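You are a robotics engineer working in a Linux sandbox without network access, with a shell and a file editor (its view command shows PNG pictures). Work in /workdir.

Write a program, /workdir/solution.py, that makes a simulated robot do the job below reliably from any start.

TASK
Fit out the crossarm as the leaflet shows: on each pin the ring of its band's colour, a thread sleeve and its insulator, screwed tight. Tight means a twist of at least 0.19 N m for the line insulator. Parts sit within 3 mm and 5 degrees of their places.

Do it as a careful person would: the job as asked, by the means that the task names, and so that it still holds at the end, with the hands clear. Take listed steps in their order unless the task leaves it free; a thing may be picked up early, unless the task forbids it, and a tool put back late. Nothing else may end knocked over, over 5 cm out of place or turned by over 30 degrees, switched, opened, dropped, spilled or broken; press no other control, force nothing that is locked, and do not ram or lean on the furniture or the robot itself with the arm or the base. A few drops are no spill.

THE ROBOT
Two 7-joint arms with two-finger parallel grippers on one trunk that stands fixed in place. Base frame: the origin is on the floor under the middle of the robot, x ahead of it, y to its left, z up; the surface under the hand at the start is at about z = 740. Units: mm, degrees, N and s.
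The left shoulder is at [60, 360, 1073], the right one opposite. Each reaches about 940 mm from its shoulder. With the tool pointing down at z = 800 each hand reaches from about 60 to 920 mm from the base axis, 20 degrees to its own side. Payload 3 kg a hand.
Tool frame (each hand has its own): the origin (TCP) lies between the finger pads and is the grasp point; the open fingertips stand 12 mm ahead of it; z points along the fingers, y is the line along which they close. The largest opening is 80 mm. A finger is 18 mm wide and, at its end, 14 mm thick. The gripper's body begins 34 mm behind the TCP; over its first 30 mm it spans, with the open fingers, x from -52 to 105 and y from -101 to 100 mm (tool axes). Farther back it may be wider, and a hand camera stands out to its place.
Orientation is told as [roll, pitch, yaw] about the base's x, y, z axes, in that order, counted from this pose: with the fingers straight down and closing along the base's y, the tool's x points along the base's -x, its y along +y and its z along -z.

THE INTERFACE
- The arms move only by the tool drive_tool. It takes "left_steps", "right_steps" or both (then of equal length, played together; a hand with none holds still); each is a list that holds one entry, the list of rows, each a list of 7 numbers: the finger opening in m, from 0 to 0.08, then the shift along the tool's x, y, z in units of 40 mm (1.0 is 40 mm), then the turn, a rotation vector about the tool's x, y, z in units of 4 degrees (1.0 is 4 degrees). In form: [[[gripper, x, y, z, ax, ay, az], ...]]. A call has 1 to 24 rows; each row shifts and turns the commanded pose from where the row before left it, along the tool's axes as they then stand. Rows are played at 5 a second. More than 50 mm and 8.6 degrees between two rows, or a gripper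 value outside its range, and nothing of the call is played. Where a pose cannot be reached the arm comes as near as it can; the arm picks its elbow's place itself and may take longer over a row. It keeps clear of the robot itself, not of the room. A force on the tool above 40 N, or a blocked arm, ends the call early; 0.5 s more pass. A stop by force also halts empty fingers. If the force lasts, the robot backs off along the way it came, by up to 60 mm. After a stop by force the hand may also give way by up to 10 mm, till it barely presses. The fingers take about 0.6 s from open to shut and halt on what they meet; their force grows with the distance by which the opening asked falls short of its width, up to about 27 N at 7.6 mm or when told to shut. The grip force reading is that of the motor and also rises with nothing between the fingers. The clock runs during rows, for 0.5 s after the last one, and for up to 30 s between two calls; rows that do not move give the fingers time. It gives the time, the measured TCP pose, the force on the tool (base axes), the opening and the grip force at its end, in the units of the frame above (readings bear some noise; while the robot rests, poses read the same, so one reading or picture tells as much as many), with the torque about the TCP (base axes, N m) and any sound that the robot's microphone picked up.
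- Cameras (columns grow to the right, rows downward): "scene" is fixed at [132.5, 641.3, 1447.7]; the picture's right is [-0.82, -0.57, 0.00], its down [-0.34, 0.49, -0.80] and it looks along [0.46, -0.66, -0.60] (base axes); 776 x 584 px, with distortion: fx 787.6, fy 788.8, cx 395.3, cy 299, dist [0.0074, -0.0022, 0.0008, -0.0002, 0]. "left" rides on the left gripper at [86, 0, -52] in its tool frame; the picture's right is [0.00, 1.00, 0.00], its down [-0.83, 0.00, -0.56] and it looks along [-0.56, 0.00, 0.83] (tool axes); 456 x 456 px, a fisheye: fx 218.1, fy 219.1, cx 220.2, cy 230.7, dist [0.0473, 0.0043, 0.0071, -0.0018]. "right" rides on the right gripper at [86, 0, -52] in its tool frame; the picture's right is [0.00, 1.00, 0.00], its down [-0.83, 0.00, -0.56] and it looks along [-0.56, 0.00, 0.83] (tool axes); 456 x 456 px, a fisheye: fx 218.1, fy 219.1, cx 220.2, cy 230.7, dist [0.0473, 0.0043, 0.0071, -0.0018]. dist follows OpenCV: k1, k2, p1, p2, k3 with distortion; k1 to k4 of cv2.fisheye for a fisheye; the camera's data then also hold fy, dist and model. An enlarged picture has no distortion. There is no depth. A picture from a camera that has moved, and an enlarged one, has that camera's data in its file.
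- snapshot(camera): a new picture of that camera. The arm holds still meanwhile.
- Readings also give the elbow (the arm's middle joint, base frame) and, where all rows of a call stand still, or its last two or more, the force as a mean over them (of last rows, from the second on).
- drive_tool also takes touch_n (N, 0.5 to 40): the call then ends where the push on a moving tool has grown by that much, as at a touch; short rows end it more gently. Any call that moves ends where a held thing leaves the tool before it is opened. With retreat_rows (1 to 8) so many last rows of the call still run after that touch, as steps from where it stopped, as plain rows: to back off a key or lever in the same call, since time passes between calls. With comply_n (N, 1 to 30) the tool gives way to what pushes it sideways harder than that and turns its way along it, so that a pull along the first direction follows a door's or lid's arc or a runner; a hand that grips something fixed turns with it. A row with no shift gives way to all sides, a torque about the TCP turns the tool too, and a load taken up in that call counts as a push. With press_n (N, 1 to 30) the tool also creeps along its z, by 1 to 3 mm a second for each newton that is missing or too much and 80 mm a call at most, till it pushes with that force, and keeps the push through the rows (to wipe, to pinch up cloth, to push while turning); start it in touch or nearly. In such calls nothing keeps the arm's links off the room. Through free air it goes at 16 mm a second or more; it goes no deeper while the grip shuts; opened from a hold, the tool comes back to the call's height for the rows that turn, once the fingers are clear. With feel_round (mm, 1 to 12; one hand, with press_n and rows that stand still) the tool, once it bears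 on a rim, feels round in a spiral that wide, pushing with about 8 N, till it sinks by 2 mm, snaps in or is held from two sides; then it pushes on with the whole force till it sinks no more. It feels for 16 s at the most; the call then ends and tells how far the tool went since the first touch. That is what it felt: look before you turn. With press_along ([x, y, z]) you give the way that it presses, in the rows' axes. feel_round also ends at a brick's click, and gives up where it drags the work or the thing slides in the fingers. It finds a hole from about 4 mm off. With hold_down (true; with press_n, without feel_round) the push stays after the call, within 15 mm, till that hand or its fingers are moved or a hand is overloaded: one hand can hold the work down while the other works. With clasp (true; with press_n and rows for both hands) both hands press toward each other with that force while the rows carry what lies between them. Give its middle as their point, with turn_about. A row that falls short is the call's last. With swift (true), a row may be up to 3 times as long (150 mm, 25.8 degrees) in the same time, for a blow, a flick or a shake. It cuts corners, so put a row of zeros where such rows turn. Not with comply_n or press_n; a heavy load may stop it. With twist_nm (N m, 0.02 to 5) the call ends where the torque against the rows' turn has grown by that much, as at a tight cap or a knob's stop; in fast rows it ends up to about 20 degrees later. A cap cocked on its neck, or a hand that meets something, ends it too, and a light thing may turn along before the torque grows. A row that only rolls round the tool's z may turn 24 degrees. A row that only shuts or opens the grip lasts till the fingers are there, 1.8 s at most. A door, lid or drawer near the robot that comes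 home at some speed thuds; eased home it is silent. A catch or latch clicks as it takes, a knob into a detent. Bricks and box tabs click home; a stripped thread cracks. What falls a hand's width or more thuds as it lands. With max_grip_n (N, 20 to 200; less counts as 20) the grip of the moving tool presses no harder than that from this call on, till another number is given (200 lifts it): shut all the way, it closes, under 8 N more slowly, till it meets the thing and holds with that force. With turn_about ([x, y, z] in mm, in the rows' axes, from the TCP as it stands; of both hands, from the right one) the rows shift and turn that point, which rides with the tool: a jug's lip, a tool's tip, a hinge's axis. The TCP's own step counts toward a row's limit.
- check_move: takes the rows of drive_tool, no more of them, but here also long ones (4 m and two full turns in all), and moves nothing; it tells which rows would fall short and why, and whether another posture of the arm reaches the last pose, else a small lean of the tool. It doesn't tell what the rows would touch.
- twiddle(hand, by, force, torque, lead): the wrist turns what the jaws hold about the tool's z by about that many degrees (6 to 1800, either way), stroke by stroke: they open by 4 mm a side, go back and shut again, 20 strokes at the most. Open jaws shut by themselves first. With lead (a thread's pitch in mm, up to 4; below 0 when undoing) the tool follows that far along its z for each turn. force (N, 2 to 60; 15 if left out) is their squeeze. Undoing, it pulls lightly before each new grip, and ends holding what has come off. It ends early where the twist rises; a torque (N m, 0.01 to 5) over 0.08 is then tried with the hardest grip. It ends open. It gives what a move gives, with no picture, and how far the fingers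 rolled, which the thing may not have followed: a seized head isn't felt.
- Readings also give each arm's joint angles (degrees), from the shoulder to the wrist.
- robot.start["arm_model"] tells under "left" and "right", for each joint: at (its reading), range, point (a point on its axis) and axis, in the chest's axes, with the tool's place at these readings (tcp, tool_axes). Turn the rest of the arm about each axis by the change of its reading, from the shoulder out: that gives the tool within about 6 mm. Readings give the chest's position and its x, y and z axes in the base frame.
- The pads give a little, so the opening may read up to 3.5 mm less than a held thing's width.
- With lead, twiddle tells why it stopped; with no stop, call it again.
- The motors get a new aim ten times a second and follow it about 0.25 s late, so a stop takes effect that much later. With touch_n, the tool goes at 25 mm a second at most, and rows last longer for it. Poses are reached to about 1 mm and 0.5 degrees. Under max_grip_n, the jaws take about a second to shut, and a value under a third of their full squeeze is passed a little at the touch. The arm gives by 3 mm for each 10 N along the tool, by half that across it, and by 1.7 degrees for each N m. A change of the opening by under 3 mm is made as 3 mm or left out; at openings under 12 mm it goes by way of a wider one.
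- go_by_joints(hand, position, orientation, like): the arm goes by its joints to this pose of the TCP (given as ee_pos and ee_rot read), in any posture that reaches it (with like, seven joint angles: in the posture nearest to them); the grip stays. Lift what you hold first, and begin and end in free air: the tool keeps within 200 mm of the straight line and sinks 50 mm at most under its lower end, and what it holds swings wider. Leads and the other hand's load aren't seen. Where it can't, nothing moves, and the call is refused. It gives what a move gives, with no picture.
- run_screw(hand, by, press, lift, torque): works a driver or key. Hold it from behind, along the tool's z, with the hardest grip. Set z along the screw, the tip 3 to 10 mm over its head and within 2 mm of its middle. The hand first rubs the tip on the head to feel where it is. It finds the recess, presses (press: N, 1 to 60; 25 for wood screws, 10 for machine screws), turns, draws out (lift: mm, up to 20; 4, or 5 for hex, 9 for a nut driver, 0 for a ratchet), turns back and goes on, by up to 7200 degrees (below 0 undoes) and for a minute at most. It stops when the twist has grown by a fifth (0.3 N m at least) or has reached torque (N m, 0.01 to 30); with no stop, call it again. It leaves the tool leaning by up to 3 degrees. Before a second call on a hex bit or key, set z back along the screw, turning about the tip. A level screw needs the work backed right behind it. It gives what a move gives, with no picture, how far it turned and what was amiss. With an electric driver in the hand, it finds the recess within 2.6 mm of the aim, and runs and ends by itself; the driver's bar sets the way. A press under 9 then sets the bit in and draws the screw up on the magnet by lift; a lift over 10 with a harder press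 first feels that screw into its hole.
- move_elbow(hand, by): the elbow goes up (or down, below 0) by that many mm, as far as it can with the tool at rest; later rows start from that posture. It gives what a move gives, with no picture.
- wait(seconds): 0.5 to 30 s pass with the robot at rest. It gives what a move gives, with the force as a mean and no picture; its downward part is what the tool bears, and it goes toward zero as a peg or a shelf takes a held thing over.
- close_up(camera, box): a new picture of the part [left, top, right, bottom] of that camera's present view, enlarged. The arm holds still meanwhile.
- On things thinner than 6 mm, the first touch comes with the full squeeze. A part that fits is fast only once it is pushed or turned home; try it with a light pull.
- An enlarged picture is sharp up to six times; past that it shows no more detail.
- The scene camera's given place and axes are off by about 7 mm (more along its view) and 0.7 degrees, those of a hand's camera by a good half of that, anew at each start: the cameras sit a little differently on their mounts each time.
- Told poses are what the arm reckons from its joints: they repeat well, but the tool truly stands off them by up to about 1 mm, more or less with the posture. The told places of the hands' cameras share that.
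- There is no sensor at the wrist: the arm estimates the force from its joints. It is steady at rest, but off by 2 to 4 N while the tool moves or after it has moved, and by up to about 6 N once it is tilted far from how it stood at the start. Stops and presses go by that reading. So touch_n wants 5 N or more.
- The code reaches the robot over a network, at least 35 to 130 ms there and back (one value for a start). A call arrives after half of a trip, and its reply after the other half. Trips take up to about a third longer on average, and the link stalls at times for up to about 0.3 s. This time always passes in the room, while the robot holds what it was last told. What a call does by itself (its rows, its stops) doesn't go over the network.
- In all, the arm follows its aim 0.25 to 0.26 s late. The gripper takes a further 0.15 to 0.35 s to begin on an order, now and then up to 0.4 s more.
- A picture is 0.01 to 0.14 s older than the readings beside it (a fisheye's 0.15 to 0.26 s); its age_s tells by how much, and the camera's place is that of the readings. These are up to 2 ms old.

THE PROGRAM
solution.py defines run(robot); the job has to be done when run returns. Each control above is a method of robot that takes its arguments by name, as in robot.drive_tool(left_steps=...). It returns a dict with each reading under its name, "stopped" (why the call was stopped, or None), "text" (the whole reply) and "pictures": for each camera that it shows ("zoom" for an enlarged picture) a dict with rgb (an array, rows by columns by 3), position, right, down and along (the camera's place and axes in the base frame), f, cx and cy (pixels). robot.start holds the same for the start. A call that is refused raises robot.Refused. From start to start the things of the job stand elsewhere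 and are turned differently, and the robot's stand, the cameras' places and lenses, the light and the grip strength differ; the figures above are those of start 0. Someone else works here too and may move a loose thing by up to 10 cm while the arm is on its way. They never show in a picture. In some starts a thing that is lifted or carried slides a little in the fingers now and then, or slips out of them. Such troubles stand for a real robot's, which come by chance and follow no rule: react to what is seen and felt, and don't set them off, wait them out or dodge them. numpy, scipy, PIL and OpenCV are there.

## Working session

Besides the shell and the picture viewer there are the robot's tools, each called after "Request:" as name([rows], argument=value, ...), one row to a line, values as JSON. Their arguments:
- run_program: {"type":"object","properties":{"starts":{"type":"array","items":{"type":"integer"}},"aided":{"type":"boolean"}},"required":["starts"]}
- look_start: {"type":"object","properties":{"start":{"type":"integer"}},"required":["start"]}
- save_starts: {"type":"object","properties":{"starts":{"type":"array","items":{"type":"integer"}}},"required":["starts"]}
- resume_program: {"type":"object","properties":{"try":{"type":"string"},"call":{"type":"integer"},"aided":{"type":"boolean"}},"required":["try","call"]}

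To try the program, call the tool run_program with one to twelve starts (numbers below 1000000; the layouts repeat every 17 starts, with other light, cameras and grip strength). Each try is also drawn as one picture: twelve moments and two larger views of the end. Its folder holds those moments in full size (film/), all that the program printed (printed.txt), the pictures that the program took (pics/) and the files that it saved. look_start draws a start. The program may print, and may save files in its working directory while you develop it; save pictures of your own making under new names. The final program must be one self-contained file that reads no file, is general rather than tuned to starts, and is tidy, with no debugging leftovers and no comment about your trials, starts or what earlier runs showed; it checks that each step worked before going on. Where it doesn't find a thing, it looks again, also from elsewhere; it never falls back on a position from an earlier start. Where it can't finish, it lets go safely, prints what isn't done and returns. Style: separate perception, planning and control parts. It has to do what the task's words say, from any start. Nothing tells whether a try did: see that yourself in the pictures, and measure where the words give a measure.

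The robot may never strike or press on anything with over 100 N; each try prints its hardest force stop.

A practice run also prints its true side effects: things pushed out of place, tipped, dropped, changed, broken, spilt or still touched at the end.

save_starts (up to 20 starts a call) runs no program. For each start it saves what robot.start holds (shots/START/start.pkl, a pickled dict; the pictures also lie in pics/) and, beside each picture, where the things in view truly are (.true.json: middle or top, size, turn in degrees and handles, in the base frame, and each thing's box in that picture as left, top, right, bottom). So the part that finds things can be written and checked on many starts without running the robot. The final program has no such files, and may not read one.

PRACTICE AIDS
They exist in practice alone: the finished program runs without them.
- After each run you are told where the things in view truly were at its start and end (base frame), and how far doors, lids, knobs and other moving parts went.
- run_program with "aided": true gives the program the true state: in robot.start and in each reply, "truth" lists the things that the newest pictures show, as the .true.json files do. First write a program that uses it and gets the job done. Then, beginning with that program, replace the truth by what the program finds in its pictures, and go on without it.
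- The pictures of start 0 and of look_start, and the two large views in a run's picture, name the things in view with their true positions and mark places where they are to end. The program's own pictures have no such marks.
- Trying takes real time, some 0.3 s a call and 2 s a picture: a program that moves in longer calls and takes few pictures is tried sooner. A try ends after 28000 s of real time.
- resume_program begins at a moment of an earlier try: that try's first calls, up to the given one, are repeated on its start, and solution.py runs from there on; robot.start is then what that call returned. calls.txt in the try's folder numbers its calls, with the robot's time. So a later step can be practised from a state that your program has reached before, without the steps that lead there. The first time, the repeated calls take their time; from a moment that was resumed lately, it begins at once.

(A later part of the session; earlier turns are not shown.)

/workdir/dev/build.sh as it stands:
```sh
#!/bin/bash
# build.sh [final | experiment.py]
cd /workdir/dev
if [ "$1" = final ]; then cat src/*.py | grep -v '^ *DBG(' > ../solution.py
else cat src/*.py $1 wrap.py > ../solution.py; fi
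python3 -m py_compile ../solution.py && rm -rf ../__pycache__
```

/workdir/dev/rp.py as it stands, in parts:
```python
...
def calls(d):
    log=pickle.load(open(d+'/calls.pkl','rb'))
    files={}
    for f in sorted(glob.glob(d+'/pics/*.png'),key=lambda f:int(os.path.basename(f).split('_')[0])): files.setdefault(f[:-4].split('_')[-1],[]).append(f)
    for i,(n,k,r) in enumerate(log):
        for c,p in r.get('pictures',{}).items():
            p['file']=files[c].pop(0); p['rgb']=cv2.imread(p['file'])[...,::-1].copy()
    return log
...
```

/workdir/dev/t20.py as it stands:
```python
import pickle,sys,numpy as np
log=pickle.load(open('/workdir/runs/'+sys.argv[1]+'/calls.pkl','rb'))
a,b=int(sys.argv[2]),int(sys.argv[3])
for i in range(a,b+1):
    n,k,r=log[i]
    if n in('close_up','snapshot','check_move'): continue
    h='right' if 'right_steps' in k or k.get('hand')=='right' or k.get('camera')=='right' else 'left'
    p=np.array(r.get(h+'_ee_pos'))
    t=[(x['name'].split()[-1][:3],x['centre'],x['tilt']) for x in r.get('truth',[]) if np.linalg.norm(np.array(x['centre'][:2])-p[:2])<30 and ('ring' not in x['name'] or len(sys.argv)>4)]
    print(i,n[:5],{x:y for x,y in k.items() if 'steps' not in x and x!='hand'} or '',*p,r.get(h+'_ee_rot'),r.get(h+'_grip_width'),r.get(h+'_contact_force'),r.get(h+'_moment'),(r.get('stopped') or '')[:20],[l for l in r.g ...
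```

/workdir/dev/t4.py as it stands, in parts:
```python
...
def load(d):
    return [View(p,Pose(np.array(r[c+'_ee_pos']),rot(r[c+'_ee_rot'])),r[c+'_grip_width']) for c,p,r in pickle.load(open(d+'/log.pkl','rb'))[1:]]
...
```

```bash
cd /workdir/dev; sed -n 86,135p ../runs/025_start34/debug.txt | cut -c1-165; python3 t20.py 025_start34 340 356 | cut -c1-230
```

```text
[288] on pin insulator 0.5 T:[-0.4, -0.9, 0.5]/0
[292] examine brown [2.93 1.62 0.  ] [ 691.39 -166.27  782.5 ] 0.85 T:[-1.4, 0.3, -0.5]/0
[297] pick right brown 2.27 49.9 [ 0.01 -0.63 -0.4 ] 0 0 pin  T:[-0.4, -0.7, 0.5]/0
[298] TROUBLE work_on ['green', 'insulator'] the right arm was stopped: stopped in row 6 (right hand): the held thing left the tool; the commanded pose is now the me
[306] examine brown [-17.55  -2.87   0.  ] [671.85 -57.42 782.5 ] 0.14 T:[-5.9, 10.4, -10.5]/104
[308] examine2 [666.52 -45.94 771.43] [-0.32  0.92 -0.24] 0.99 T:[-0.5, -1.1, 0.6]/104
[308] no move 0
[313] examine brown [ -4.71  12.55 -11.07] [671.23 -58.49 782.5 ] 0.17 T:[-5.2, 11.5, -10.5]/104
[315] examine2 [666.51 -48.03 771.43] [-0.33  0.91 -0.24] 0.86 T:[-0.5, 1.0, 0.6]/104
[323] pick right brown 25.48 49.5 [-0.45 -0.35  0.82] 9 0 aside cramped T:[-1.5, 1.0, -0.4]/104
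[325] hold brown 0.7 [-1.22 -0.7  -0.17] 3  T:[-0.6, 0.6, -0.1]/103 103
[336] examine brown [ 0.22 -1.02  0.  ] [ 423.26 -248.41  782.5 ] 0.93 T:[-1.3, -1.6, -0.5]/0
[341] pick left brown 2.24 50.0 [-0.46 -0.19  0.  ] 0 0 pin  T:[-1.3, -1.6, 0.5]/0
[343] hold brown 0.66 [ 0. -0. -1.] 0  T:[-0.6, -2.2, 0.3]/0 0
[345] lowered insulator True 21.0 [ 0.5 -0.1 -1.2]
[346] felt insulator 11.63 [ 1.  -0.3 -1.7]
[351] on pin q 0.83
[351] on pin insulator 1.0 T:[-0.8, 0.5, -0.5]/0
[355] pick right brown 0.0 49.8 [ 0.52  0.07 -0.1 ] 0 None aside  T:[-0.8, -0.5, 0.5]/0
[356] drawn up True 10.1
[358] twiddle ['time_s: 848.9', 'fingers rolled: 1040.0', 'strokes: 7'] [ 570.8 -129.6  889.7]
[360] twiddle ['time_s: 875.0', 'fingers rolled: 31.0', 'strokes: 2', 'stopped: the twist at the wrist rose to the torque asked for'] [ 570.5 -129.5  889.5]
[364] on pin q 0.83
[364] on pin insulator -0.5 T:[-0.8, -0.5, 0.5]/0
[367] examine white [-0.37  1.68  0.  ] [690.42 190.17 782.5 ] 1.0 T:[-0.4, -0.2, -0.5]/0
[372] pick right white 8.58 49.2 [0.24 0.13 0.1 ] 30 30 pin  T:[-0.4, -0.2, 0.5]/0
[374] hold white 0.32 [ 0.87 -0.7  -0.5 ] 0  T:[-0.2, 1.0, 0.4]/0 0
[379] lowered insulator True -0.01 [ 0.6 -0.8 -3. ]
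[383] on pin q 0.52
[383] on pin insulator 12.5 T:[-0.9, 0.6, 12.5]/0
[386] pick right white 0.0 49.7 [-0.25  0.62 -0.4 ] 0 None aside  T:[-0.9, 0.6, 0.0]/0
[388] twiddle ['time_s: 987.1', 'fingers rolled: 1040.0', 'strokes: 7'] [ 570.8 -329.9  889.2]
[390] twiddle ['time_s: 1014.9', 'fingers rolled: 45.0', 'strokes: 2', 'stopped: the twist at the wrist rose to the torque asked for'] [ 570.6 -330.1  889.2]
[394] on pin q 0.72
[394] on pin insulator 0.5 T:[-0.9, 0.6, 0.5]/0
[398] examine brown [ -5.74  -0.28 -11.07] [3.7574e+02 2.8000e-01 7.8250e+02] 0.31 T:[-7.7, 1.7, -10.5]/104
[400] examine2 [368.29   2.61 771.43] [ 0.01  0.97 -0.24] 0.98 T:[-0.3, -0.6, 0.6]/104
[407] pick left brown 13.57 49.7 [ 0.17  0.22 -0.9 ] 30 74 raise  T:[-0.3, -0.6, 0.6]/104
[416] examine brown [0.46 2.72 0.  ] [366.58 -87.3  782.5 ] 0.89 T:[-0.6, -0.7, -0.5]/0
[420] pick right brown 2.24 50.0 [-0.58 -0.2   0.  ] 0 0 pin  T:[-0.6, -0.7, 0.5]/0
[422] hold brown 0.72 [ 0. -0.  0.] 0  T:[-0.4, 0.2, -0.0]/0 0
[423] lowered insulator True 0.4 [ 1.   0.1 -2.4]
[428] on pin q 0.82
[428] on pin insulator 12.0 T:[-0.7, -1.0, 12.5]/0
[431] pick left brown 0.0 49.9 [-0.41  0.23  0.6 ] 0 None aside  T:[-0.7, -1.0, 0.5]/0
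[433] twiddle ['time_s: 1173.3', 'fingers rolled: 1080.0', 'strokes: 7'] [570.1  70.5 889.3]
[435] twiddle ['time_s: 1197.5', 'fingers rolled: 1.0', 'strokes: 2', 'stopped: the twist at the wrist rose to the torque asked for'] [570.2  70.8 889.3]
[439] on pin q 0.84
[439] on pin insulator -1.5 T:[-0.7, -1.0, 0.5]/0
340 drive  423.3 -248.6 807.0 [0.1, -0.1, -105.1] 71.9 [1.4, 2.6, -0.5] [-0.29, 0.24, -0.03]   [('ins', [422.0, -250.0, 782.0], 0)]
341 drive  422.8 -248.6 807.0 [0.2, -0.1, -105.2] 50.0 [0.4, 3.3, 0.3] [-0.27, 0.08, -0.03]   [('ins', [422.0, -250.0, 783.0], 0)]
342 drive  571.6 -129.1 961.2 [-0.1, 0.1, -91.0] 50.0 [0.6, -0.2, -3.3] [0.01, 0.08, -0.02]   [('sle', [570.0, -129.0, 867.0], 0), ('ins', [571.0, -131.0, 937.0], 0)]
344 drive  571.5 -129.2 961.2 [-0.1, 0.1, -91.0] 50.0 [0.7, -0.2, -3.3] [0.01, 0.08, 0.0]   [('sle', [570.0, -129.0, 867.0], 0), ('ins', [571.0, -131.0, 937.0], 0)]
345 drive {'touch_n': 6.0} 571.7 -129.5 923.0 [-0.1, 0.1, -91.0] 50.0 [0.5, -0.1, -1.2] [0.14, 0.21, 0.09] stopped in row 15 (l  [('sle', [570.0, -130.0, 868.0], 2), ('ins', [571.0, -131.0, 899.0], 0)]
346 drive {'press_n': 9.0, 'press_along': [-0.0017453283658983086, 0.0017453257076118658, 0.9999969538288951], 'feel_round': 3.5} 573.5 -125.1 913.6 [-1.7, -1.0, -92.0] 50.0 [1.0, -0.3, -1.7] [0.13, 0.11, -0.26] stopped in row 4 (
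347 drive  573.5 -125.2 913.8 [-1.6, -1.0, -92.0] 72.0 [0.7, -0.2, 0.5] [0.07, 0.08, -0.23]   [('sle', [569.0, -130.0, 868.0], 0), ('ins', [570.0, -129.0, 866.0], 0)]
348 drive  573.1 -125.2 952.8 [-1.7, -1.0, -92.0] 72.0 [2.3, 1.4, -1.0] [0.02, 0.35, -0.08]   [('sle', [569.0, -130.0, 867.0], 0), ('ins', [570.0, -129.0, 865.0], 0)]
349 drive  449.1 540.2 1099.9 [-0.1, -0.1, 0.0] 72.0 [2.4, 0.5, -0.1] [-0.11, 0.19, -0.07]   []
350 drive  570.7 -129.7 954.2 [0.1, 0.1, -0.2] 58.5 [-0.1, -0.5, 0.3] [0.16, -0.4, -0.07]   [('sle', [569.0, -130.0, 867.0], 0), ('ins', [570.0, -129.0, 865.0], 0)]
352 drive  571.0 -129.4 954.2 [0.2, 0.1, -0.2] 72.5 [0.0, 0.5, 0.5] [0.04, -0.3, -0.18]   [('sle', [569.0, -130.0, 867.0], 0), ('ins', [570.0, -129.0, 865.0], 0)]
353 drive  571.4 -129.4 932.1 [0.2, -0.1, 69.3] 72.5 [0.7, -0.4, 0.7] [0.03, 0.07, -0.1]   [('sle', [569.0, -130.0, 867.0], 0), ('ins', [570.0, -129.0, 865.0], 0)]
354 drive {'touch_n': 8.0} 571.3 -129.4 890.8 [0.1, -0.1, 69.2] 72.5 [0.8, 0.7, 1.6] [-0.15, -0.01, -0.02]   [('sle', [569.0, -130.0, 867.0], 0), ('ins', [570.0, -129.0, 865.0], 0)]
355 drive  571.3 -129.4 890.9 [0.1, -0.1, 69.2] 49.8 [0.4, 0.8, 1.1] [-0.17, -0.07, -0.02]   [('sle', [570.0, -130.0, 867.0], 0), ('ins', [571.0, -130.0, 865.0], 0)]
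356 drive {'touch_n': 8.0} 570.8 -129.1 901.1 [0.0, -0.1, 69.2] 49.9 [-0.6, 0.4, -4.1] [-0.2, -0.13, -0.11] stopped in row 7 (ri  [('sle', [570.0, -130.0, 867.0], 0), ('ins', [570.0, -130.0, 878.0], 0)]
```

```bash
cd /workdir/dev; sed -n 175,260p src/b_view.py; sed -n 20,130p src/c_edges.py
```

```text
        total = (sample(self.looks_like(material), pixels) * visible).sum(-1)
        return total / np.maximum(visible.sum(-1), 1), visible.mean(-1)


def level_grid(xs, ys, z):
    x, y = np.meshgrid(xs, ys, indexing="ij")
    return np.stack([x, y, np.full(x.shape, z)], -1)


def level_map(views, material, grid):
    """How much each point of a grid looks like the material, as a mean over the views."""
    total, count = np.zeros(grid.shape[:-1]), np.zeros(grid.shape[:-1])
    for view in views:
        pixels = view.project(grid)
        weight = view.shows(pixels) * (np.linalg.norm(grid - view.camera.origin, axis=-1) / 400) ** -3
        total += weight * sample(view.looks_like(material), pixels)
        count += weight
    return (total / np.maximum(count, 0.15)).astype(np.float32)


def peaks(score, grid, count, least, apart):
    """The highest spots of a score over a grid, as (point, score), at least so many cells apart."""
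    score, found = score.copy(), []
    while len(found) < count and score.max() > least:
        i, j = np.unravel_index(score.argmax(), score.shape)
        near = np.s_[max(i - apart // 2, 0):i + apart // 2 + 1, max(j - apart // 2, 0):j + apart // 2 + 1]
        weight = np.maximum(score[near] - 0.7 * score[i, j], 0)[..., None]
        found.append(((grid[near] * weight).sum((0, 1)) / weight.sum(), score[i, j]))
        cv2.circle(score, (int(j), int(i)), apart, 0, -1)
    return found


def find_pins(views):
    """The four pins, in their order along the crossarm, from its coloured bands; or None."""
    grid = level_grid(np.arange(250, 1000, 4.0), np.arange(-750, 750, 4.0), BAR_TOP)
    options = []
    for colour in BAND_COLOURS:
        seen = level_map(views, colour, grid)
        score = cv2.blur(seen, (17, 11)) - cv2.blur(seen, (35, 35))
        options.append([(colour, *peak) for peak in peaks(score, grid, 6, 0.2, 12)])
    best, best_cost = None, np.inf
    for bands in itertools.product(*options):
        points = np.array([point for _, point, _ in bands])
        middle = points.mean(0)
        along = np.linalg.svd(points - middle)[2][0]
        along *= -1 if along[1] > 0 else 1
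        order = np.argsort(points @ along)
        ideal = middle + (np.arange(4)[:, None] - 1.5) * PIN_SPACING * along
        misfit = np.linalg.norm(points[order] - ideal, axis=1).max()
        cost = misfit - 20 * sum(score for _, _, score in bands)
        if misfit < 20 and cost < best_cost:
            best_cost = cost
            best = [Pin(bands[k][0], Pose(at_height(point, TABLE_Z), turn(UP, bearing(along))))
                    for k, point in zip(order, ideal)]
    return best


def find_leaflet(views, bar):
    """The leaflet's frame (middle of its front foot, x toward its back); or None."""
    away = bar.axes[:, 1] * np.sign(bar.axes[0, 1])
    across = np.linspace(-1, 1, 15) * (LEAFLET_HALF_WIDTH - 6)
    paper = np.array([(LEAFLET_LEAN * z / LEAFLET_HEIGHT, y, z) for z in (6, 14, 45) for y in across])
    around = np.array([(x, y, 0) for x in (-7, -16) for y in across]
                      + [(x, side * (LEAFLET_HALF_WIDTH + gap), 0)
                         for x in (-4, 4) for side in (-1, 1) for gap in (6, 14, 22)])
    facing = [view for view in views if np.linalg.norm((view.camera.origin - bar.origin)[:2]) < 300]
    centre, best = np.array([230.0, 0, 0]), 0.0
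    for spans, steps in (((140, 220, 16), (8, 20, 4)), ((8, 20, 4), (2, 4, 1))):
        tries = centre + np.array(list(itertools.product(
            *[np.arange(-span, span + 1, step) for span, step in zip(spans, steps)])))
        origins = bar.origin + tries[:, :1] * away + tries[:, 1:2] * bar.axes[:, 0]
        axes = Rotation.from_euler("z", bearing(away) + tries[:, 2:], degrees=True).as_matrix()
        score, count = np.zeros(len(tries)), np.zeros(len(tries))
        for view in facing:
            white, seen = view.share("white", origins[:, None] + paper @ axes.transpose(0, 2, 1))
            beside, _ = view.share("white", origins[:, None] + around @ axes.transpose(0, 2, 1))
            score += seen * (white - beside)
            count += seen
        score /= np.maximum(count, 1.0)
        k = score.argmax()
        centre, best, pose = tries[k], score[k], Pose(origins[k], axes[k])
    return pose if best > 0.35 else None


    return points[outer], normals[outer]


@dataclass(eq=False)
class Edges:
    """Points on a thing's outline, in its own frame, and where one view shows them."""
    view: View
    points: np.ndarray
    normals: np.ndarray
    found: np.ndarray
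    scale: float
    sought: int

    def misses(self, pose):
        """By how many mm the thing's outline would miss these edges in that pose."""
        return ((self.view.project(pose.apply(self.points)) - self.found) * self.normals).sum(1) / self.scale


def best_shift(view, pixels, normals, material, reach, depth, hidden=None):
    """The shift within reach at which the material lies inside an outline and ends at it."""
    steps = np.linspace(-reach, reach, 2 * int(reach / depth * 1.5) + 3)
    shifts = np.stack(np.meshgrid(steps, steps), -1).reshape(-1, 1, 2)
    inner, outer = pixels + shifts - depth * normals, pixels + shifts + depth * normals
    contrast = sample(view.looks_like(material), inner) - sample(view.looks_like(material), outer)
    visible = view.shows(inner, hidden) & view.shows(outer, hidden)
    return shifts[(contrast * visible).sum(1).argmax(), 0]


def trace(view, pose, points, normals, reach, material=None, hidden=None, search=0.0):
    """Seek the edges within reach mm of an outline, after shifting it by up to search mm as a whole."""
    pixels, scale = view.project(pose.apply(points)), view.pixels_per_mm(pose.apply(points).mean(0))
    if search:
        pixels = pixels + best_shift(view, pixels, normals, material, search * scale, max(2 * scale, 1.5), hidden)
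    gap, reach = max(0.5 * scale, 2.0), max(reach * scale, 2.0)
    visible = view.shows(pixels + gap * normals, hidden) & view.shows(pixels - gap * normals, hidden)
    pixels, points, normals = pixels[visible], points[visible], normals[visible]
    offsets = np.arange(-reach, reach + 0.25, 0.5)
    lines, across = pixels[:, None] + offsets[:, None] * normals[:, None], normals[:, None]
    strength = np.linalg.norm(sample(view.smooth, lines + across) - sample(view.smooth, lines - across), axis=-1)
    if material:
        looks = view.looks_like(material)
        strength *= ramp(sample(looks, lines - gap * across) - sample(looks, lines + gap * across), 0.05, 0.4)
    peak, top = strength.argmax(1), strength.max(1, keepdims=True, initial=1e-6)
    weight = np.maximum(strength - 0.6 * top, 0) * (np.abs(np.arange(len(offsets)) - peak[:, None]) <= 4)
    offset = (weight @ offsets) / np.maximum(weight.sum(1), 1e-9)
    good = (top[:, 0] > 5) & (peak > 0) & (peak < len(offsets) - 1)
    return Edges(view, points[good], normals[good], (pixels + offset[:, None] * normals)[good], scale, len(points))


def fit(misses, spread, start, slack):
    """Robust least squares. spread is how far each unknown is expected to lie from zero."""
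    def residuals(unknowns):
        miss = misses(unknowns)
        return np.r_[miss / np.sqrt(slack ** 2 + np.abs(miss) * slack + 0.25 * miss ** 2), unknowns / spread]
    return least_squares(residuals, start, x_scale=spread, max_nfev=30).x


def band_outline(view, pin_pose):
    """The ends of a pin's band, and the side of it that is turned away from the camera."""
    top, far = BAR_TOP - TABLE_Z, -np.sign(pin_pose.local(view.camera.origin)[1])
    ends = [((end * BAND_HALF_LENGTH, y, top), (end, 0, 0)) for end in (-1, 1) for y in np.linspace(-15, 15, 16)]
    side = [((x, far * (BAR_HALF_WIDTH - 0.6), top - 0.6), (0, far, 0)) for x in np.linspace(-31, 31, 32)]
    points, outward = np.array(ends + side).transpose(1, 0, 2)
    pixels = view.project(pin_pose.apply(points))
    along = view.project(pin_pose.apply(points + np.cross(outward, UP))) - pixels
    normals = along[:, ::-1] * [1, -1] / np.linalg.norm(along, axis=1, keepdims=True)
    outer = view.project(pin_pose.apply(points + outward)) - pixels
    return points, normals * np.sign((normals * outer).sum(1, keepdims=True))


def trace_pin(view, pin, pose, reach, search):
    """The edges of a bare pin's band and, once its place is nearly known, of its nut and shank."""
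    steel = [pose.apply(piece) for piece in [NUT_SHAPE, *PIN_SHAPE]]
    scale = view.pixels_per_mm(at_height(pose.origin, BAR_TOP))
    hidden = None if search else view.silhouette(steel, grow=int(reach * scale))
    edges = [trace(view, pose, *band_outline(view, pose), reach, pin.colour, hidden, search)]
    if not search:
        edges.append(trace(view, pose, *outline(view, pose, [NUT_SHAPE, *PIN_SHAPE], 60), reach))
    return edges


def calibrate(looks, mount):
    """Fit a hand camera's mount and the pins' places to close views, given as (view, pin).

    Returns the mount, each pin's pose as this hand reckons it, and the share of the edges that agree.
    """
    pins = list(dict.fromkeys(pin for _, pin in looks))

    def placed(unknowns):
        for view, _ in looks:
            view.set_mount(unknowns[:6])
        return {pin: pin.pose @ Pose(at_height(shift, 0), turn(UP, unknowns[6]))
                for pin, shift in zip(pins, unknowns[7:].reshape(-1, 2))}

    def misses(unknowns):
        poses = placed(unknowns)
        return np.concatenate([edges.misses(poses[pin]) for pin, edges in traced])

    spread = np.r_[[1.5] * 3, [0.15] * 3, 1.0, [10.0] * 2 * len(pins)]
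    unknowns = np.r_[mount, np.zeros(1 + 2 * len(pins))]
    for reach, search, slack in ((3, 22, 1.0), (3, 5, 0.6), (2, 0, 0.4), (1.2, 0, 0.3)):
        poses = placed(unknowns)
        traced = [(pin, edges) for view, pin in looks for edges in trace_pin(view, pin, poses[pin], reach, search)]
        unknowns = fit(misses, spread, unknowns, slack)
    agree = (np.abs(misses(unknowns)) < 0.6).sum() / max(sum(edges.sought for _, edges in traced), 1)
    DBG("calibrate", unknowns, agree)
    return unknowns[:6], placed(unknowns), agree
```

```bash
cd /workdir/dev; ./build.sh
```

```text
(no output)
```

Request:
run_program(starts=[44,45,46,47,48,49,50,51,52,53], aided=true)

```text
start 44: the program ran to its end; ended at 915 s after 353 calls; force stops 0; side effects: none; picture: runs/032_start44/film.png
truly, at the start (base frame, mm): phase ring middle [501.0, -294.0, 748.0], turned 110.0 degrees; thread sleeve middle [696.0, -4.0, 755.0], turned -70.0 degrees; phase ring middle [653.0, 107.0, 748.0], turned -164.0 degrees; thread sleeve middle [522.0, 233.0, 755.0], turned 61.0 degrees; phase ring middle [680.0, -134.0, 748.0], turned -142.0 degrees; thread sleeve middle [532.0, 101.0, 755.0], turned -125.0 degrees; phase ring middle [450.0, 8.0, 748.0], turned -161.0 degrees; thread sleeve middle [680.0, -330.0, 755.0], turned 10.0 degrees; line insulator middle [442.0, 142.0, 782.0], turned -10.0 degrees; line insulator middle [690.0, -242.0, 782.0], turned 83.0 degrees; line insulator middle [804.0, -375.0, 782.0], turned 29.0 degrees; line insulator middle [704.0, 343.0, 782.0], turned -98.0 degrees
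truly, at the end (base frame, mm): phase ring middle [569.0, 270.0, 806.0], turned -126.0 degrees; phase ring middle [570.0, 70.0, 806.0], turned 133.0 degrees; phase ring middle [569.0, -130.0, 806.0], turned -39.0 degrees; phase ring middle [571.0, -330.0, 806.0], turned 105.0 degrees; line insulator middle [570.0, 270.0, 866.0], turned 12.0 degrees; line insulator middle [570.0, 70.0, 866.0], turned 114.0 degrees; line insulator middle [570.0, -130.0, 866.0], turned 49.0 degrees; line insulator middle [570.0, -330.0, 866.0], turned 160.0 degrees
setback: the right arm was stopped: stopped in row 5 (right hand): the held thin
done

start 45: the program ran to its end; ended at 961 s after 354 calls; force stops 0; side effects: none; picture: runs/032_start45/film.png
truly, at the start (base frame, mm): phase ring middle [658.0, 18.0, 748.0], turned 101.0 degrees; thread sleeve middle [556.0, -187.0, 755.0], turned 113.0 degrees; phase ring middle [523.0, 67.0, 748.0], turned 101.0 degrees; thread sleeve middle [427.0, -160.0, 755.0], turned 170.0 degrees; phase ring middle [416.0, -28.0, 748.0], turned -132.0 degrees; thread sleeve middle [579.0, -387.0, 755.0], turned 46.0 degrees; phase ring middle [520.0, -110.0, 748.0], turned -52.0 degrees; thread sleeve middle [654.0, -145.0, 755.0], turned -5.0 degrees; line insulator middle [757.0, 332.0, 782.0], turned -75.0 degrees; line insulator middle [719.0, -287.0, 782.0], turned -86.0 degrees; line insulator middle [767.0, -444.0, 782.0], turned 47.0 degrees; line insulator middle [695.0, 226.0, 782.0], turned -94.0 degrees
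truly, at the end (base frame, mm): phase ring middle [620.0, 219.0, 806.0], turned -153.0 degrees; phase ring middle [620.0, 20.0, 806.0], turned 45.0 degrees; phase ring middle [620.0, -181.0, 806.0], turned -155.0 degrees; thread sleeve middle [619.0, -380.0, 867.0], turned 91.0 degrees; phase ring middle [620.0, -381.0, 806.0], turned -13.0 degrees; line insulator middle [620.0, 220.0, 866.0], turned -93.0 degrees; line insulator middle [620.0, 20.0, 866.0], turned -66.0 degrees; line insulator middle [620.0, -180.0, 866.0], turned 72.0 degrees; line insulator middle [620.0, -380.0, 866.0], turned -60.0 degrees
done

start 46: the program ran to its end; ended at 904 s after 337 calls; force stops 1, the hardest at 52 N; side effects: none; picture: runs/032_start46/film.png
truly, at the start (base frame, mm): phase ring middle [715.0, 82.0, 748.0], turned -48.0 degrees; thread sleeve middle [457.0, 45.0, 755.0], turned -40.0 degrees; phase ring middle [695.0, 149.0, 748.0], turned -8.0 degrees; thread sleeve middle [585.0, 121.0, 755.0], turned 90.0 degrees; phase ring middle [666.0, 479.0, 748.0], turned 1.0 degrees; thread sleeve middle [754.0, 14.0, 755.0], turned 32.0 degrees; phase ring middle [832.0, -244.0, 748.0], turned -111.0 degrees; thread sleeve middle [575.0, 218.0, 755.0], turned -73.0 degrees; line insulator middle [728.0, 332.0, 782.0], turned 8.0 degrees; line insulator middle [727.0, -179.0, 782.0], turned 157.0 degrees; line insulator middle [490.0, -56.0, 782.0], turned 23.0 degrees; line insulator middle [525.0, 423.0, 782.0], turned 173.0 degrees
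truly, at the end (base frame, mm): phase ring middle [620.0, 420.0, 806.0], turned -77.0 degrees; phase ring middle [620.0, 219.0, 806.0], turned -72.0 degrees; phase ring middle [620.0, 20.0, 806.0], turned -90.0 degrees; phase ring middle [620.0, -181.0, 806.0], turned 153.0 degrees; line insulator middle [620.0, 420.0, 866.0], turned 36.0 degrees; line insulator middle [620.0, 20.0, 866.0], turned -170.0 degrees; line insulator middle [620.0, 220.0, 866.0], turned 63.0 degrees; line insulator middle [620.0, -180.0, 866.0], turned 174.0 degrees
setback: the left arm was stopped: stopped in row 5 (left hand): the held thing 
setback: the left arm was stopped: stopped in row 4 (left hand): the held thing 
done

start 47: the program ran to its end; ended at 864 s after 303 calls; force stops 0; side effects: none; picture: runs/032_start47/film.png
truly, at the start (base frame, mm): phase ring middle [729.0, -64.0, 748.0], turned -51.0 degrees; thread sleeve middle [497.0, 65.0, 755.0], turned -110.0 degrees; phase ring middle [536.0, 403.0, 748.0], turned 43.0 degrees; thread sleeve middle [788.0, -131.0, 755.0], turned -109.0 degrees; phase ring middle [579.0, 180.0, 748.0], turned 160.0 degrees; thread sleeve middle [560.0, 50.0, 755.0], turned 76.0 degrees; phase ring middle [743.0, 22.0, 748.0], turned 37.0 degrees; thread sleeve middle [541.0, 120.0, 755.0], turned -125.0 degrees; line insulator middle [776.0, 492.0, 782.0], turned 6.0 degrees; line insulator middle [379.0, -117.0, 782.0], turned 146.0 degrees; line insulator middle [817.0, -247.0, 782.0], turned 48.0 degrees; line insulator middle [727.0, 241.0, 782.0], turned -91.0 degrees
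truly, at the end (base frame, mm): phase ring middle [620.0, 219.0, 806.0], turned -33.0 degrees; thread sleeve middle [620.0, -180.0, 867.0], turned -126.0 degrees; phase ring middle [619.0, 21.0, 806.0], turned -90.0 degrees; phase ring middle [620.0, -180.0, 806.0], turned -6.0 degrees; line insulator middle [620.0, 420.0, 866.0], turned 1.0 degrees; line insulator middle [620.0, 220.0, 866.0], turned -161.0 degrees; line insulator middle [620.0, 20.0, 866.0], turned 75.0 degrees; line insulator middle [620.0, -180.0, 866.0], turned -1.0 degrees
done

start 48: the program ran to its end; ended at 947 s after 399 calls; force stops 1, the hardest at 40 N; side effects: none; picture: runs/032_start48/film.png
truly, at the start (base frame, mm): phase ring middle [491.0, -17.0, 748.0], turned -85.0 degrees; thread sleeve middle [617.0, 16.0, 755.0], turned -60.0 degrees; phase ring middle [651.0, 167.0, 748.0], turned -72.0 degrees; thread sleeve middle [405.0, 143.0, 755.0], turned 47.0 degrees; phase ring middle [524.0, 166.0, 748.0], turned 56.0 degrees; thread sleeve middle [533.0, 92.0, 755.0], turned -173.0 degrees; phase ring middle [450.0, -131.0, 748.0], turned 40.0 degrees; thread sleeve middle [684.0, 37.0, 755.0], turned -14.0 degrees; line insulator middle [725.0, 434.0, 782.0], turned -54.0 degrees; line insulator middle [680.0, -112.0, 782.0], turned -57.0 degrees; line insulator middle [840.0, -231.0, 782.0], turned -120.0 degrees; line insulator middle [441.0, 351.0, 782.0], turned 106.0 degrees
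truly, at the end (base frame, mm): phase ring middle [570.0, 370.0, 806.0], turned -120.0 degrees; thread sleeve middle [633.0, -221.0, 751.0], turned -134.0 degrees; phase ring middle [570.0, 169.0, 806.0], turned 63.0 degrees; thread sleeve middle [570.0, 370.0, 867.0], turned 77.0 degrees; phase ring middle [570.0, -30.0, 806.0], turned -15.0 degrees; thread sleeve middle [570.0, 170.0, 867.0], turned 112.0 degrees; phase ring middle [570.0, -231.0, 806.0], turned 75.0 degrees; line insulator middle [570.0, 370.0, 866.0], turned -53.0 degrees; line insulator middle [570.0, 170.0, 866.0], turned -36.0 degrees; line insulator middle [570.0, -30.0, 866.0], turned -82.0 degrees; line insulator middle [441.0, 351.0, 782.0], turned 106.0 degrees
setback: the sleeve is not on the pin
setback: the orange sleeve is no longer where it was
setback: the orange sleeve is no longer where it was
setback: the orange sleeve is no longer where it was
setback: the orange sleeve is no longer where it was
setback: no orange sleeve was found that can be taken
setback: the orange sleeve is no longer where it was
setback: no orange sleeve was found that can be taken
setback: what looked like the orange sleeve is something else
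setback: no orange sleeve was found that can be taken
setback: the orange sleeve is no longer where it was
setback: the orange sleeve is no longer where it was
not done: the sleeve on the blue pin, the insulator on the blue pin

start 49: the program ran to its end; ended at 956 s after 341 calls; force stops 0; side effects: none; picture: runs/032_start49/film.png
truly, at the start (base frame, mm): phase ring middle [536.0, 34.0, 748.0], turned -81.0 degrees; thread sleeve middle [464.0, 65.0, 755.0], turned 87.0 degrees; phase ring middle [448.0, 225.0, 748.0], turned 50.0 degrees; thread sleeve middle [545.0, 122.0, 755.0], turned 51.0 degrees; phase ring middle [541.0, -79.0, 748.0], turned 31.0 degrees; thread sleeve middle [489.0, -252.0, 755.0], turned -137.0 degrees; phase ring middle [684.0, 29.0, 748.0], turned -1.0 degrees; thread sleeve middle [514.0, -137.0, 755.0], turned -5.0 degrees; line insulator middle [691.0, 339.0, 782.0], turned 145.0 degrees; line insulator middle [749.0, -87.0, 782.0], turned 105.0 degrees; line insulator middle [740.0, -294.0, 782.0], turned -37.0 degrees; line insulator middle [720.0, 112.0, 782.0], turned -79.0 degrees; leaflet middle [914.0, 20.0, 873.0], turned -90.0 degrees
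truly, at the end (base frame, mm): phase ring middle [620.0, 320.0, 806.0], turned -105.0 degrees; thread sleeve middle [620.0, 121.0, 867.0], turned 87.0 degrees; phase ring middle [619.0, 121.0, 806.0], turned 31.0 degrees; thread sleeve middle [620.0, 320.0, 867.0], turned 36.0 degrees; phase ring middle [620.0, -80.0, 806.0], turned 83.0 degrees; thread sleeve middle [621.0, -280.0, 867.0], turned -119.0 degrees; phase ring middle [621.0, -280.0, 806.0], turned 54.0 degrees; thread sleeve middle [620.0, -79.0, 867.0], turned -5.0 degrees; line insulator middle [620.0, 320.0, 866.0], turned 125.0 degrees; line insulator middle [620.0, 120.0, 866.0], turned 150.0 degrees; line insulator middle [620.0, -80.0, 866.0], turned -8.0 degrees; line insulator middle [620.0, -280.0, 866.0], turned -143.0 degrees
done

start 50: the program ran to its end; ended at 946 s after 353 calls; force stops 1, the hardest at 40 N; side effects: none; picture: runs/032_start50/film.png
truly, at the start (base frame, mm): phase ring middle [484.0, -84.0, 748.0], turned 90.0 degrees; thread sleeve middle [710.0, -44.0, 755.0], turned 179.0 degrees; phase ring middle [510.0, 87.0, 748.0], turned -153.0 degrees; thread sleeve middle [682.0, 12.0, 755.0], turned 22.0 degrees; phase ring middle [414.0, 112.0, 748.0], turned 62.0 degrees; thread sleeve middle [455.0, -198.0, 755.0], turned 39.0 degrees; phase ring middle [611.0, -85.0, 748.0], turned 22.0 degrees; thread sleeve middle [665.0, -376.0, 755.0], turned 95.0 degrees; line insulator middle [678.0, 361.0, 782.0], turned 96.0 degrees; line insulator middle [686.0, -241.0, 782.0], turned -149.0 degrees; line insulator middle [339.0, -196.0, 782.0], turned -71.0 degrees; line insulator middle [773.0, 250.0, 782.0], turned -175.0 degrees
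truly, at the end (base frame, mm): phase ring middle [570.0, 270.0, 806.0], turned -147.0 degrees; phase ring middle [569.0, 70.0, 806.0], turned 121.0 degrees; phase ring middle [570.0, -130.0, 806.0], turned 65.0 degrees; line insulator middle [570.0, 270.0, 866.0], turned 79.0 degrees; line insulator middle [570.0, -130.0, 866.0], turned -139.0 degrees; line insulator middle [570.0, 70.0, 866.0], turned -34.0 degrees; line insulator middle [570.0, -330.0, 866.0], turned 82.0 degrees
setback: the fingers did not get the insulator
done

start 51: the program ran to its end; ended at 894 s after 302 calls; force stops 0; side effects: none; picture: runs/032_start51/film.png
truly, at the start (base frame, mm): phase ring middle [652.0, -66.0, 748.0], turned -134.0 degrees; thread sleeve middle [633.0, 15.0, 755.0], turned 92.0 degrees; phase ring middle [404.0, 84.0, 748.0], turned 161.0 degrees; thread sleeve middle [528.0, -49.0, 755.0], turned 104.0 degrees; phase ring middle [474.0, 169.0, 748.0], turned 162.0 degrees; thread sleeve middle [453.0, -148.0, 755.0], turned -146.0 degrees; phase ring middle [704.0, -376.0, 748.0], turned 51.0 degrees; thread sleeve middle [537.0, 73.0, 755.0], turned -6.0 degrees; line insulator middle [710.0, 307.0, 782.0], turned -7.0 degrees; line insulator middle [690.0, -166.0, 782.0], turned -138.0 degrees; line insulator middle [422.0, -250.0, 782.0], turned 165.0 degrees; line insulator middle [690.0, 190.0, 782.0], turned -119.0 degrees
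truly, at the end (base frame, mm): phase ring middle [570.0, 270.0, 806.0], turned 167.0 degrees; phase ring middle [569.0, 70.0, 806.0], turned 178.0 degrees; thread sleeve middle [570.0, -131.0, 867.0], turned -178.0 degrees; phase ring middle [570.0, -129.0, 806.0], turned 100.0 degrees; thread sleeve middle [570.0, -330.0, 867.0], turned -131.0 degrees; phase ring middle [571.0, -330.0, 806.0], turned 57.0 degrees; line insulator middle [570.0, 270.0, 866.0], turned -14.0 degrees; line insulator middle [570.0, 70.0, 866.0], turned -104.0 degrees; line insulator middle [570.0, -130.0, 866.0], turned -178.0 degrees; line insulator middle [570.0, -330.0, 866.0], turned -146.0 degrees
done

start 52: the program ran to its end; ended at 1184 s after 548 calls; force stops 0; side effects: none; picture: runs/032_start52/film.png
truly, at the start (base frame, mm): phase ring middle [414.0, 56.0, 748.0], turned -143.0 degrees; thread sleeve middle [679.0, 300.0, 755.0], turned 117.0 degrees; phase ring middle [616.0, 105.0, 748.0], turned 43.0 degrees; thread sleeve middle [499.0, 249.0, 755.0], turned 26.0 degrees; phase ring middle [481.0, 123.0, 748.0], turned 12.0 degrees; thread sleeve middle [508.0, 59.0, 755.0], turned 160.0 degrees; phase ring middle [625.0, 173.0, 748.0], turned 148.0 degrees; thread sleeve middle [688.0, 9.0, 755.0], turned 19.0 degrees; line insulator middle [836.0, 462.0, 782.0], turned -115.0 degrees; line insulator middle [369.0, -96.0, 782.0], turned 11.0 degrees; line insulator middle [764.0, -238.0, 782.0], turned 164.0 degrees; line insulator middle [358.0, 339.0, 782.0], turned -13.0 degrees; leaflet middle [864.0, 120.0, 873.0], turned -90.0 degrees
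truly, at the end (base frame, mm): phase ring middle [570.0, 220.0, 806.0], turned -20.0 degrees; phase ring middle [570.0, 20.0, 806.0], turned -62.0 degrees; thread sleeve middle [571.0, 20.0, 867.0], turned 56.0 degrees; phase ring middle [570.0, -180.0, 806.0], turned -17.0 degrees; line insulator middle [570.0, 420.0, 866.0], turned -134.0 degrees; line insulator middle [267.0, -149.0, 772.0], turned -108.0 degrees; line insulator middle [570.0, 220.0, 866.0], turned 172.0 degrees; line insulator middle [570.0, -180.0, 866.0], turned -54.0 degrees
setback: the left arm was stopped: stopped in row 6 (left hand): the held thing 
setback: no brown insulator was found that can be taken
setback: no brown insulator was found that can be taken
setback: no brown insulator was found that can be taken
setback: no brown insulator was found that can be taken
setback: no brown insulator was found that can be taken
setback: no brown insulator was found that can be taken
setback: no brown insulator was found that can be taken
setback: no brown insulator was found that can be taken
setback: no brown insulator was found that can be taken
setback: no brown insulator was found that can be taken
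setback: no brown insulator was found that can be taken
setback: no brown insulator was found that can be taken
not done: the insulator on the red pin

start 53: the program ran to its end; ended at 947 s after 342 calls; force stops 0; side effects: none; picture: runs/032_start53/film.png
truly, at the start (base frame, mm): phase ring middle [661.0, -56.0, 748.0], turned 98.0 degrees; thread sleeve middle [524.0, 67.0, 755.0], turned 136.0 degrees; phase ring middle [531.0, 255.0, 748.0], turned -116.0 degrees; thread sleeve middle [766.0, 120.0, 755.0], turned -22.0 degrees; phase ring middle [558.0, 4.0, 748.0], turned 48.0 degrees; thread sleeve middle [679.0, 123.0, 755.0], turned -124.0 degrees; phase ring middle [713.0, -348.0, 748.0], turned 101.0 degrees; thread sleeve middle [708.0, 67.0, 755.0], turned 99.0 degrees; line insulator middle [764.0, 382.0, 782.0], turned 63.0 degrees; line insulator middle [717.0, -200.0, 782.0], turned 174.0 degrees; line insulator middle [578.0, -383.0, 782.0], turned 72.0 degrees; line insulator middle [728.0, 224.0, 782.0], turned -102.0 degrees
truly, at the end (base frame, mm): phase ring middle [621.0, 320.0, 806.0], turned 45.0 degrees; phase ring middle [620.0, 120.0, 806.0], turned -164.0 degrees; phase ring middle [620.0, -80.0, 806.0], turned 116.0 degrees; phase ring middle [619.0, -280.0, 806.0], turned 0.0 degrees; line insulator middle [620.0, 320.0, 866.0], turned 69.0 degrees; line insulator middle [620.0, 120.0, 866.0], turned -163.0 degrees; line insulator middle [620.0, -80.0, 866.0], turned 103.0 degrees; line insulator middle [620.0, -280.0, 866.0], turned -132.0 degrees
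setback: the fingers did not get the sleeve
done
```

```bash
cd /workdir/dev; cat > stops.py <<'E'
import pickle,glob,sys
for d in sorted(glob.glob('/workdir/runs/%s_*'%sys.argv[1])):
    log=pickle.load(open(d+'/calls.pkl','rb')); prev=None
    for i,(n,k,r) in enumerate(log):
        s=[l for l in r.get('text','').split('\n') if l.startswith('stops so')]
        if s and s!=prev:
            h='right' if 'right_steps' in k or k.get('hand')=='right' else 'left'
            print(d[-12:],i,n,{x:y for x,y in k.items() if 'steps' not in x},len(k.get(h+'_steps',[[]])[0]),r[h+'_ee_pos'],r[h+'_grip_width'],s[0][13:]); prev=s
E
python3 stops.py 032; grep -n -B9 -A22 "not on the pin" ../runs/032_start48/debug.txt | cut -d- -f2- | cut -c1-170
```

```text
/032_start46 176 drive_tool {} 1 [614.4, 17.5, 874.6] 32.5  1, the hardest at 52 N
/032_start48 195 drive_tool {} 1 [618.9, 16.0, 763.3] 20.5  1, the hardest at 40 N
/032_start50 288 twiddle {'hand': 'right', 'by': 1080.0, 'torque': 0.5, 'lead': 4.0} 0 [570.3, -130.6, 890.8] 49.9  1, the hardest at 40 N
[201] lowered sleeve 7.87 [ 0.9 -0.6 -0.9]
[202] felt sleeve 1.33 [ 0.8 -0.1  0.2]
[203] clings [ 5.2 -4.4  0.7]
[209] on pin q 0.14
[209] on pin sleeve None T:[-7.9, 1.0, 53.5]/2
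[211] on pin q 0.11
[211] on pin sleeve None T:[-4.9, -7.0, 53.5]/1
[213] on pin q 0.08
[213] on pin sleeve None T:[4.1, -10.0, 53.5]/1
77:[213] TROUBLE work_on ['blue', 'sleeve'] the sleeve is not on the pin 
[220] TROUBLE work_on ['blue', 'sleeve'] the orange sleeve is no longer where it was 
[227] TROUBLE work_on ['blue', 'sleeve'] the orange sleeve is no longer where it was 
[231] TROUBLE work_on ['blue', 'sleeve'] the orange sleeve is no longer where it was 
[235] TROUBLE work_on ['blue', 'sleeve'] the orange sleeve is no longer where it was 
[255] TROUBLE work_on ['blue', 'sleeve'] no orange sleeve was found that can be taken 
[258] TROUBLE work_on ['blue', 'sleeve'] the orange sleeve is no longer where it was 
[277] TROUBLE work_on ['blue', 'sleeve'] no orange sleeve was found that can be taken 
[280] examine orange [0. 0. 0.] [ 818.44 -283.45  755.5 ] 0.0 T:[21.6, 52.5, 26.5]/0
[282] examine2 [ 818.44 -283.45  755.5 ] [0. 0. 1.] 0.0 T:[21.6, 52.5, 26.5]/0
[282] TROUBLE work_on ['blue', 'sleeve'] what looked like the orange sleeve is something else 
[302] TROUBLE work_on ['blue', 'sleeve'] no orange sleeve was found that can be taken 
[304] TROUBLE work_on ['blue', 'sleeve'] the orange sleeve is no longer where it was 
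[308] TROUBLE work_on ['blue', 'sleeve'] the orange sleeve is no longer where it was 
[315] examine brown [-0.32  1.68  0.  ] [725.56 433.81 782.5 ] 0.89 T:[-0.6, 0.2, -0.5]/0
[321] pick left brown 2.25 49.3 [ 0.04 -0.01  0.2 ] 0 0 pin  T:[-0.6, 0.2, 0.5]/0
[323] fit held 0.68 0.68
[323] hold brown 0.89 [0. 0. 0.] 0  T:[0.1, -0.3, 0.2]/0 0
[328] lowered insulator 0.1 [-0.6 -1.  -4.7]
[332] on pin q 0.76
[332] on pin insulator 12.0 T:[-0.4, -0.2, 12.5]/0
[335] twiddle ['time_s: 628.2', 'stops so far: 1, the hardest at 40 N', 'fingers rolled: 1040.0', 'strokes: 7'] [570.9 370.3 892.3]
[337] twiddle ['time_s: 654.3', 'stops so far: 1, the hardest at 40 N', 'fingers rolled: 31.0', 'strokes: 2', 'stopped: the twist at the wrist rose to the torque asked fo
```

```bash
cd /workdir/dev; grep -B5 -A10 "held thing" ../runs/032_start52/debug.txt | cut -c1-170; grep "MOVED\|clings" ../runs/032*/debug.txt | cut -c9-170
```

```text
[238] twiddle ['time_s: 503.5', 'fingers rolled: 21.0', 'strokes: 2', 'stopped: the twist at the wrist rose to the torque asked for'] [570.5 420.  889.6]
[242] on pin q 0.76
[242] on pin insulator 0.0 T:[-0.5, 0.2, 0.5]/0
[245] examine brown [-1.32  0.07  0.  ] [370.23 -96.61 782.5 ] 0.9 T:[-1.2, 0.6, -0.5]/0
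[249] pick left brown 2.24 49.9 [-0.33  0.01  0.  ] 0 0 pin  T:[-1.2, 0.6, 0.5]/0
[250] TROUBLE work_on ['green', 'insulator'] the left arm was stopped: stopped in row 6 (left hand): the held thing left the tool; the commanded pose is now the measured 
[257] examine brown [-13.3    4.85   0.  ] [ 286.06 -143.22  782.5 ] 0.18 T:[-19.1, -5.8, -10.5]/104
[259] examine2 [ 268.04 -149.78  771.43] [-0.86 -0.45 -0.24] 0.98 T:[-1.0, 0.8, 0.6]/104
[260] check 12 left hand would fall short: row 3, 4, 5, 6, 7, 8 (row 3: the arm would meet the other arm; short by 12.0 mm and 28.0 degrees; another posture of the arm re
[261] check 9 left hand would fall short: row 2, 3 (row 2: the arm would meet the other arm; short by 11.0 mm and 11.0 degrees; another posture of the arm reaches the las
[261] no move 2
[266] examine brown [-1.51  2.27  0.  ] [ 763.99 -238.24  782.5 ] 0.96 T:[0.0, 0.2, -0.5]/0
[272] pick right brown 3.72 49.3 [-0.25  0.05  0.1 ] 10 10 pin  T:[0.0, 0.2, 0.5]/0
[274] fit held 0.61 0.65
[274] hold brown 0.96 [0. 0. 0.] 0  T:[0.5, 0.9, 0.5]/1 0
[279] lowered insulator 0.51 [ 0.  -0.6 -3.1]
032_start45/debug.txt:[322] hold white 0.41 [ 2.13 -0.   -0.89] 3 MOVED T:[-0.0, 1.0, -0.8]/3 0
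032_start46/debug.txt:[106] hold red 0.74 [0.01 0.69 3.  ] 0 MOVED T:[0.6, 0.5, -2.4]/0 0
032_start46/debug.txt:[176] clings [-5.5 -1.   0. ]
032_start48/debug.txt:[197] hold orange 0.52 [ 2.98 -0.7  -0.77] 6 MOVED T:[-1.1, -2.8, 1.6]/10 0
032_start48/debug.txt:[203] clings [ 5.2 -4.4  0.7]
```

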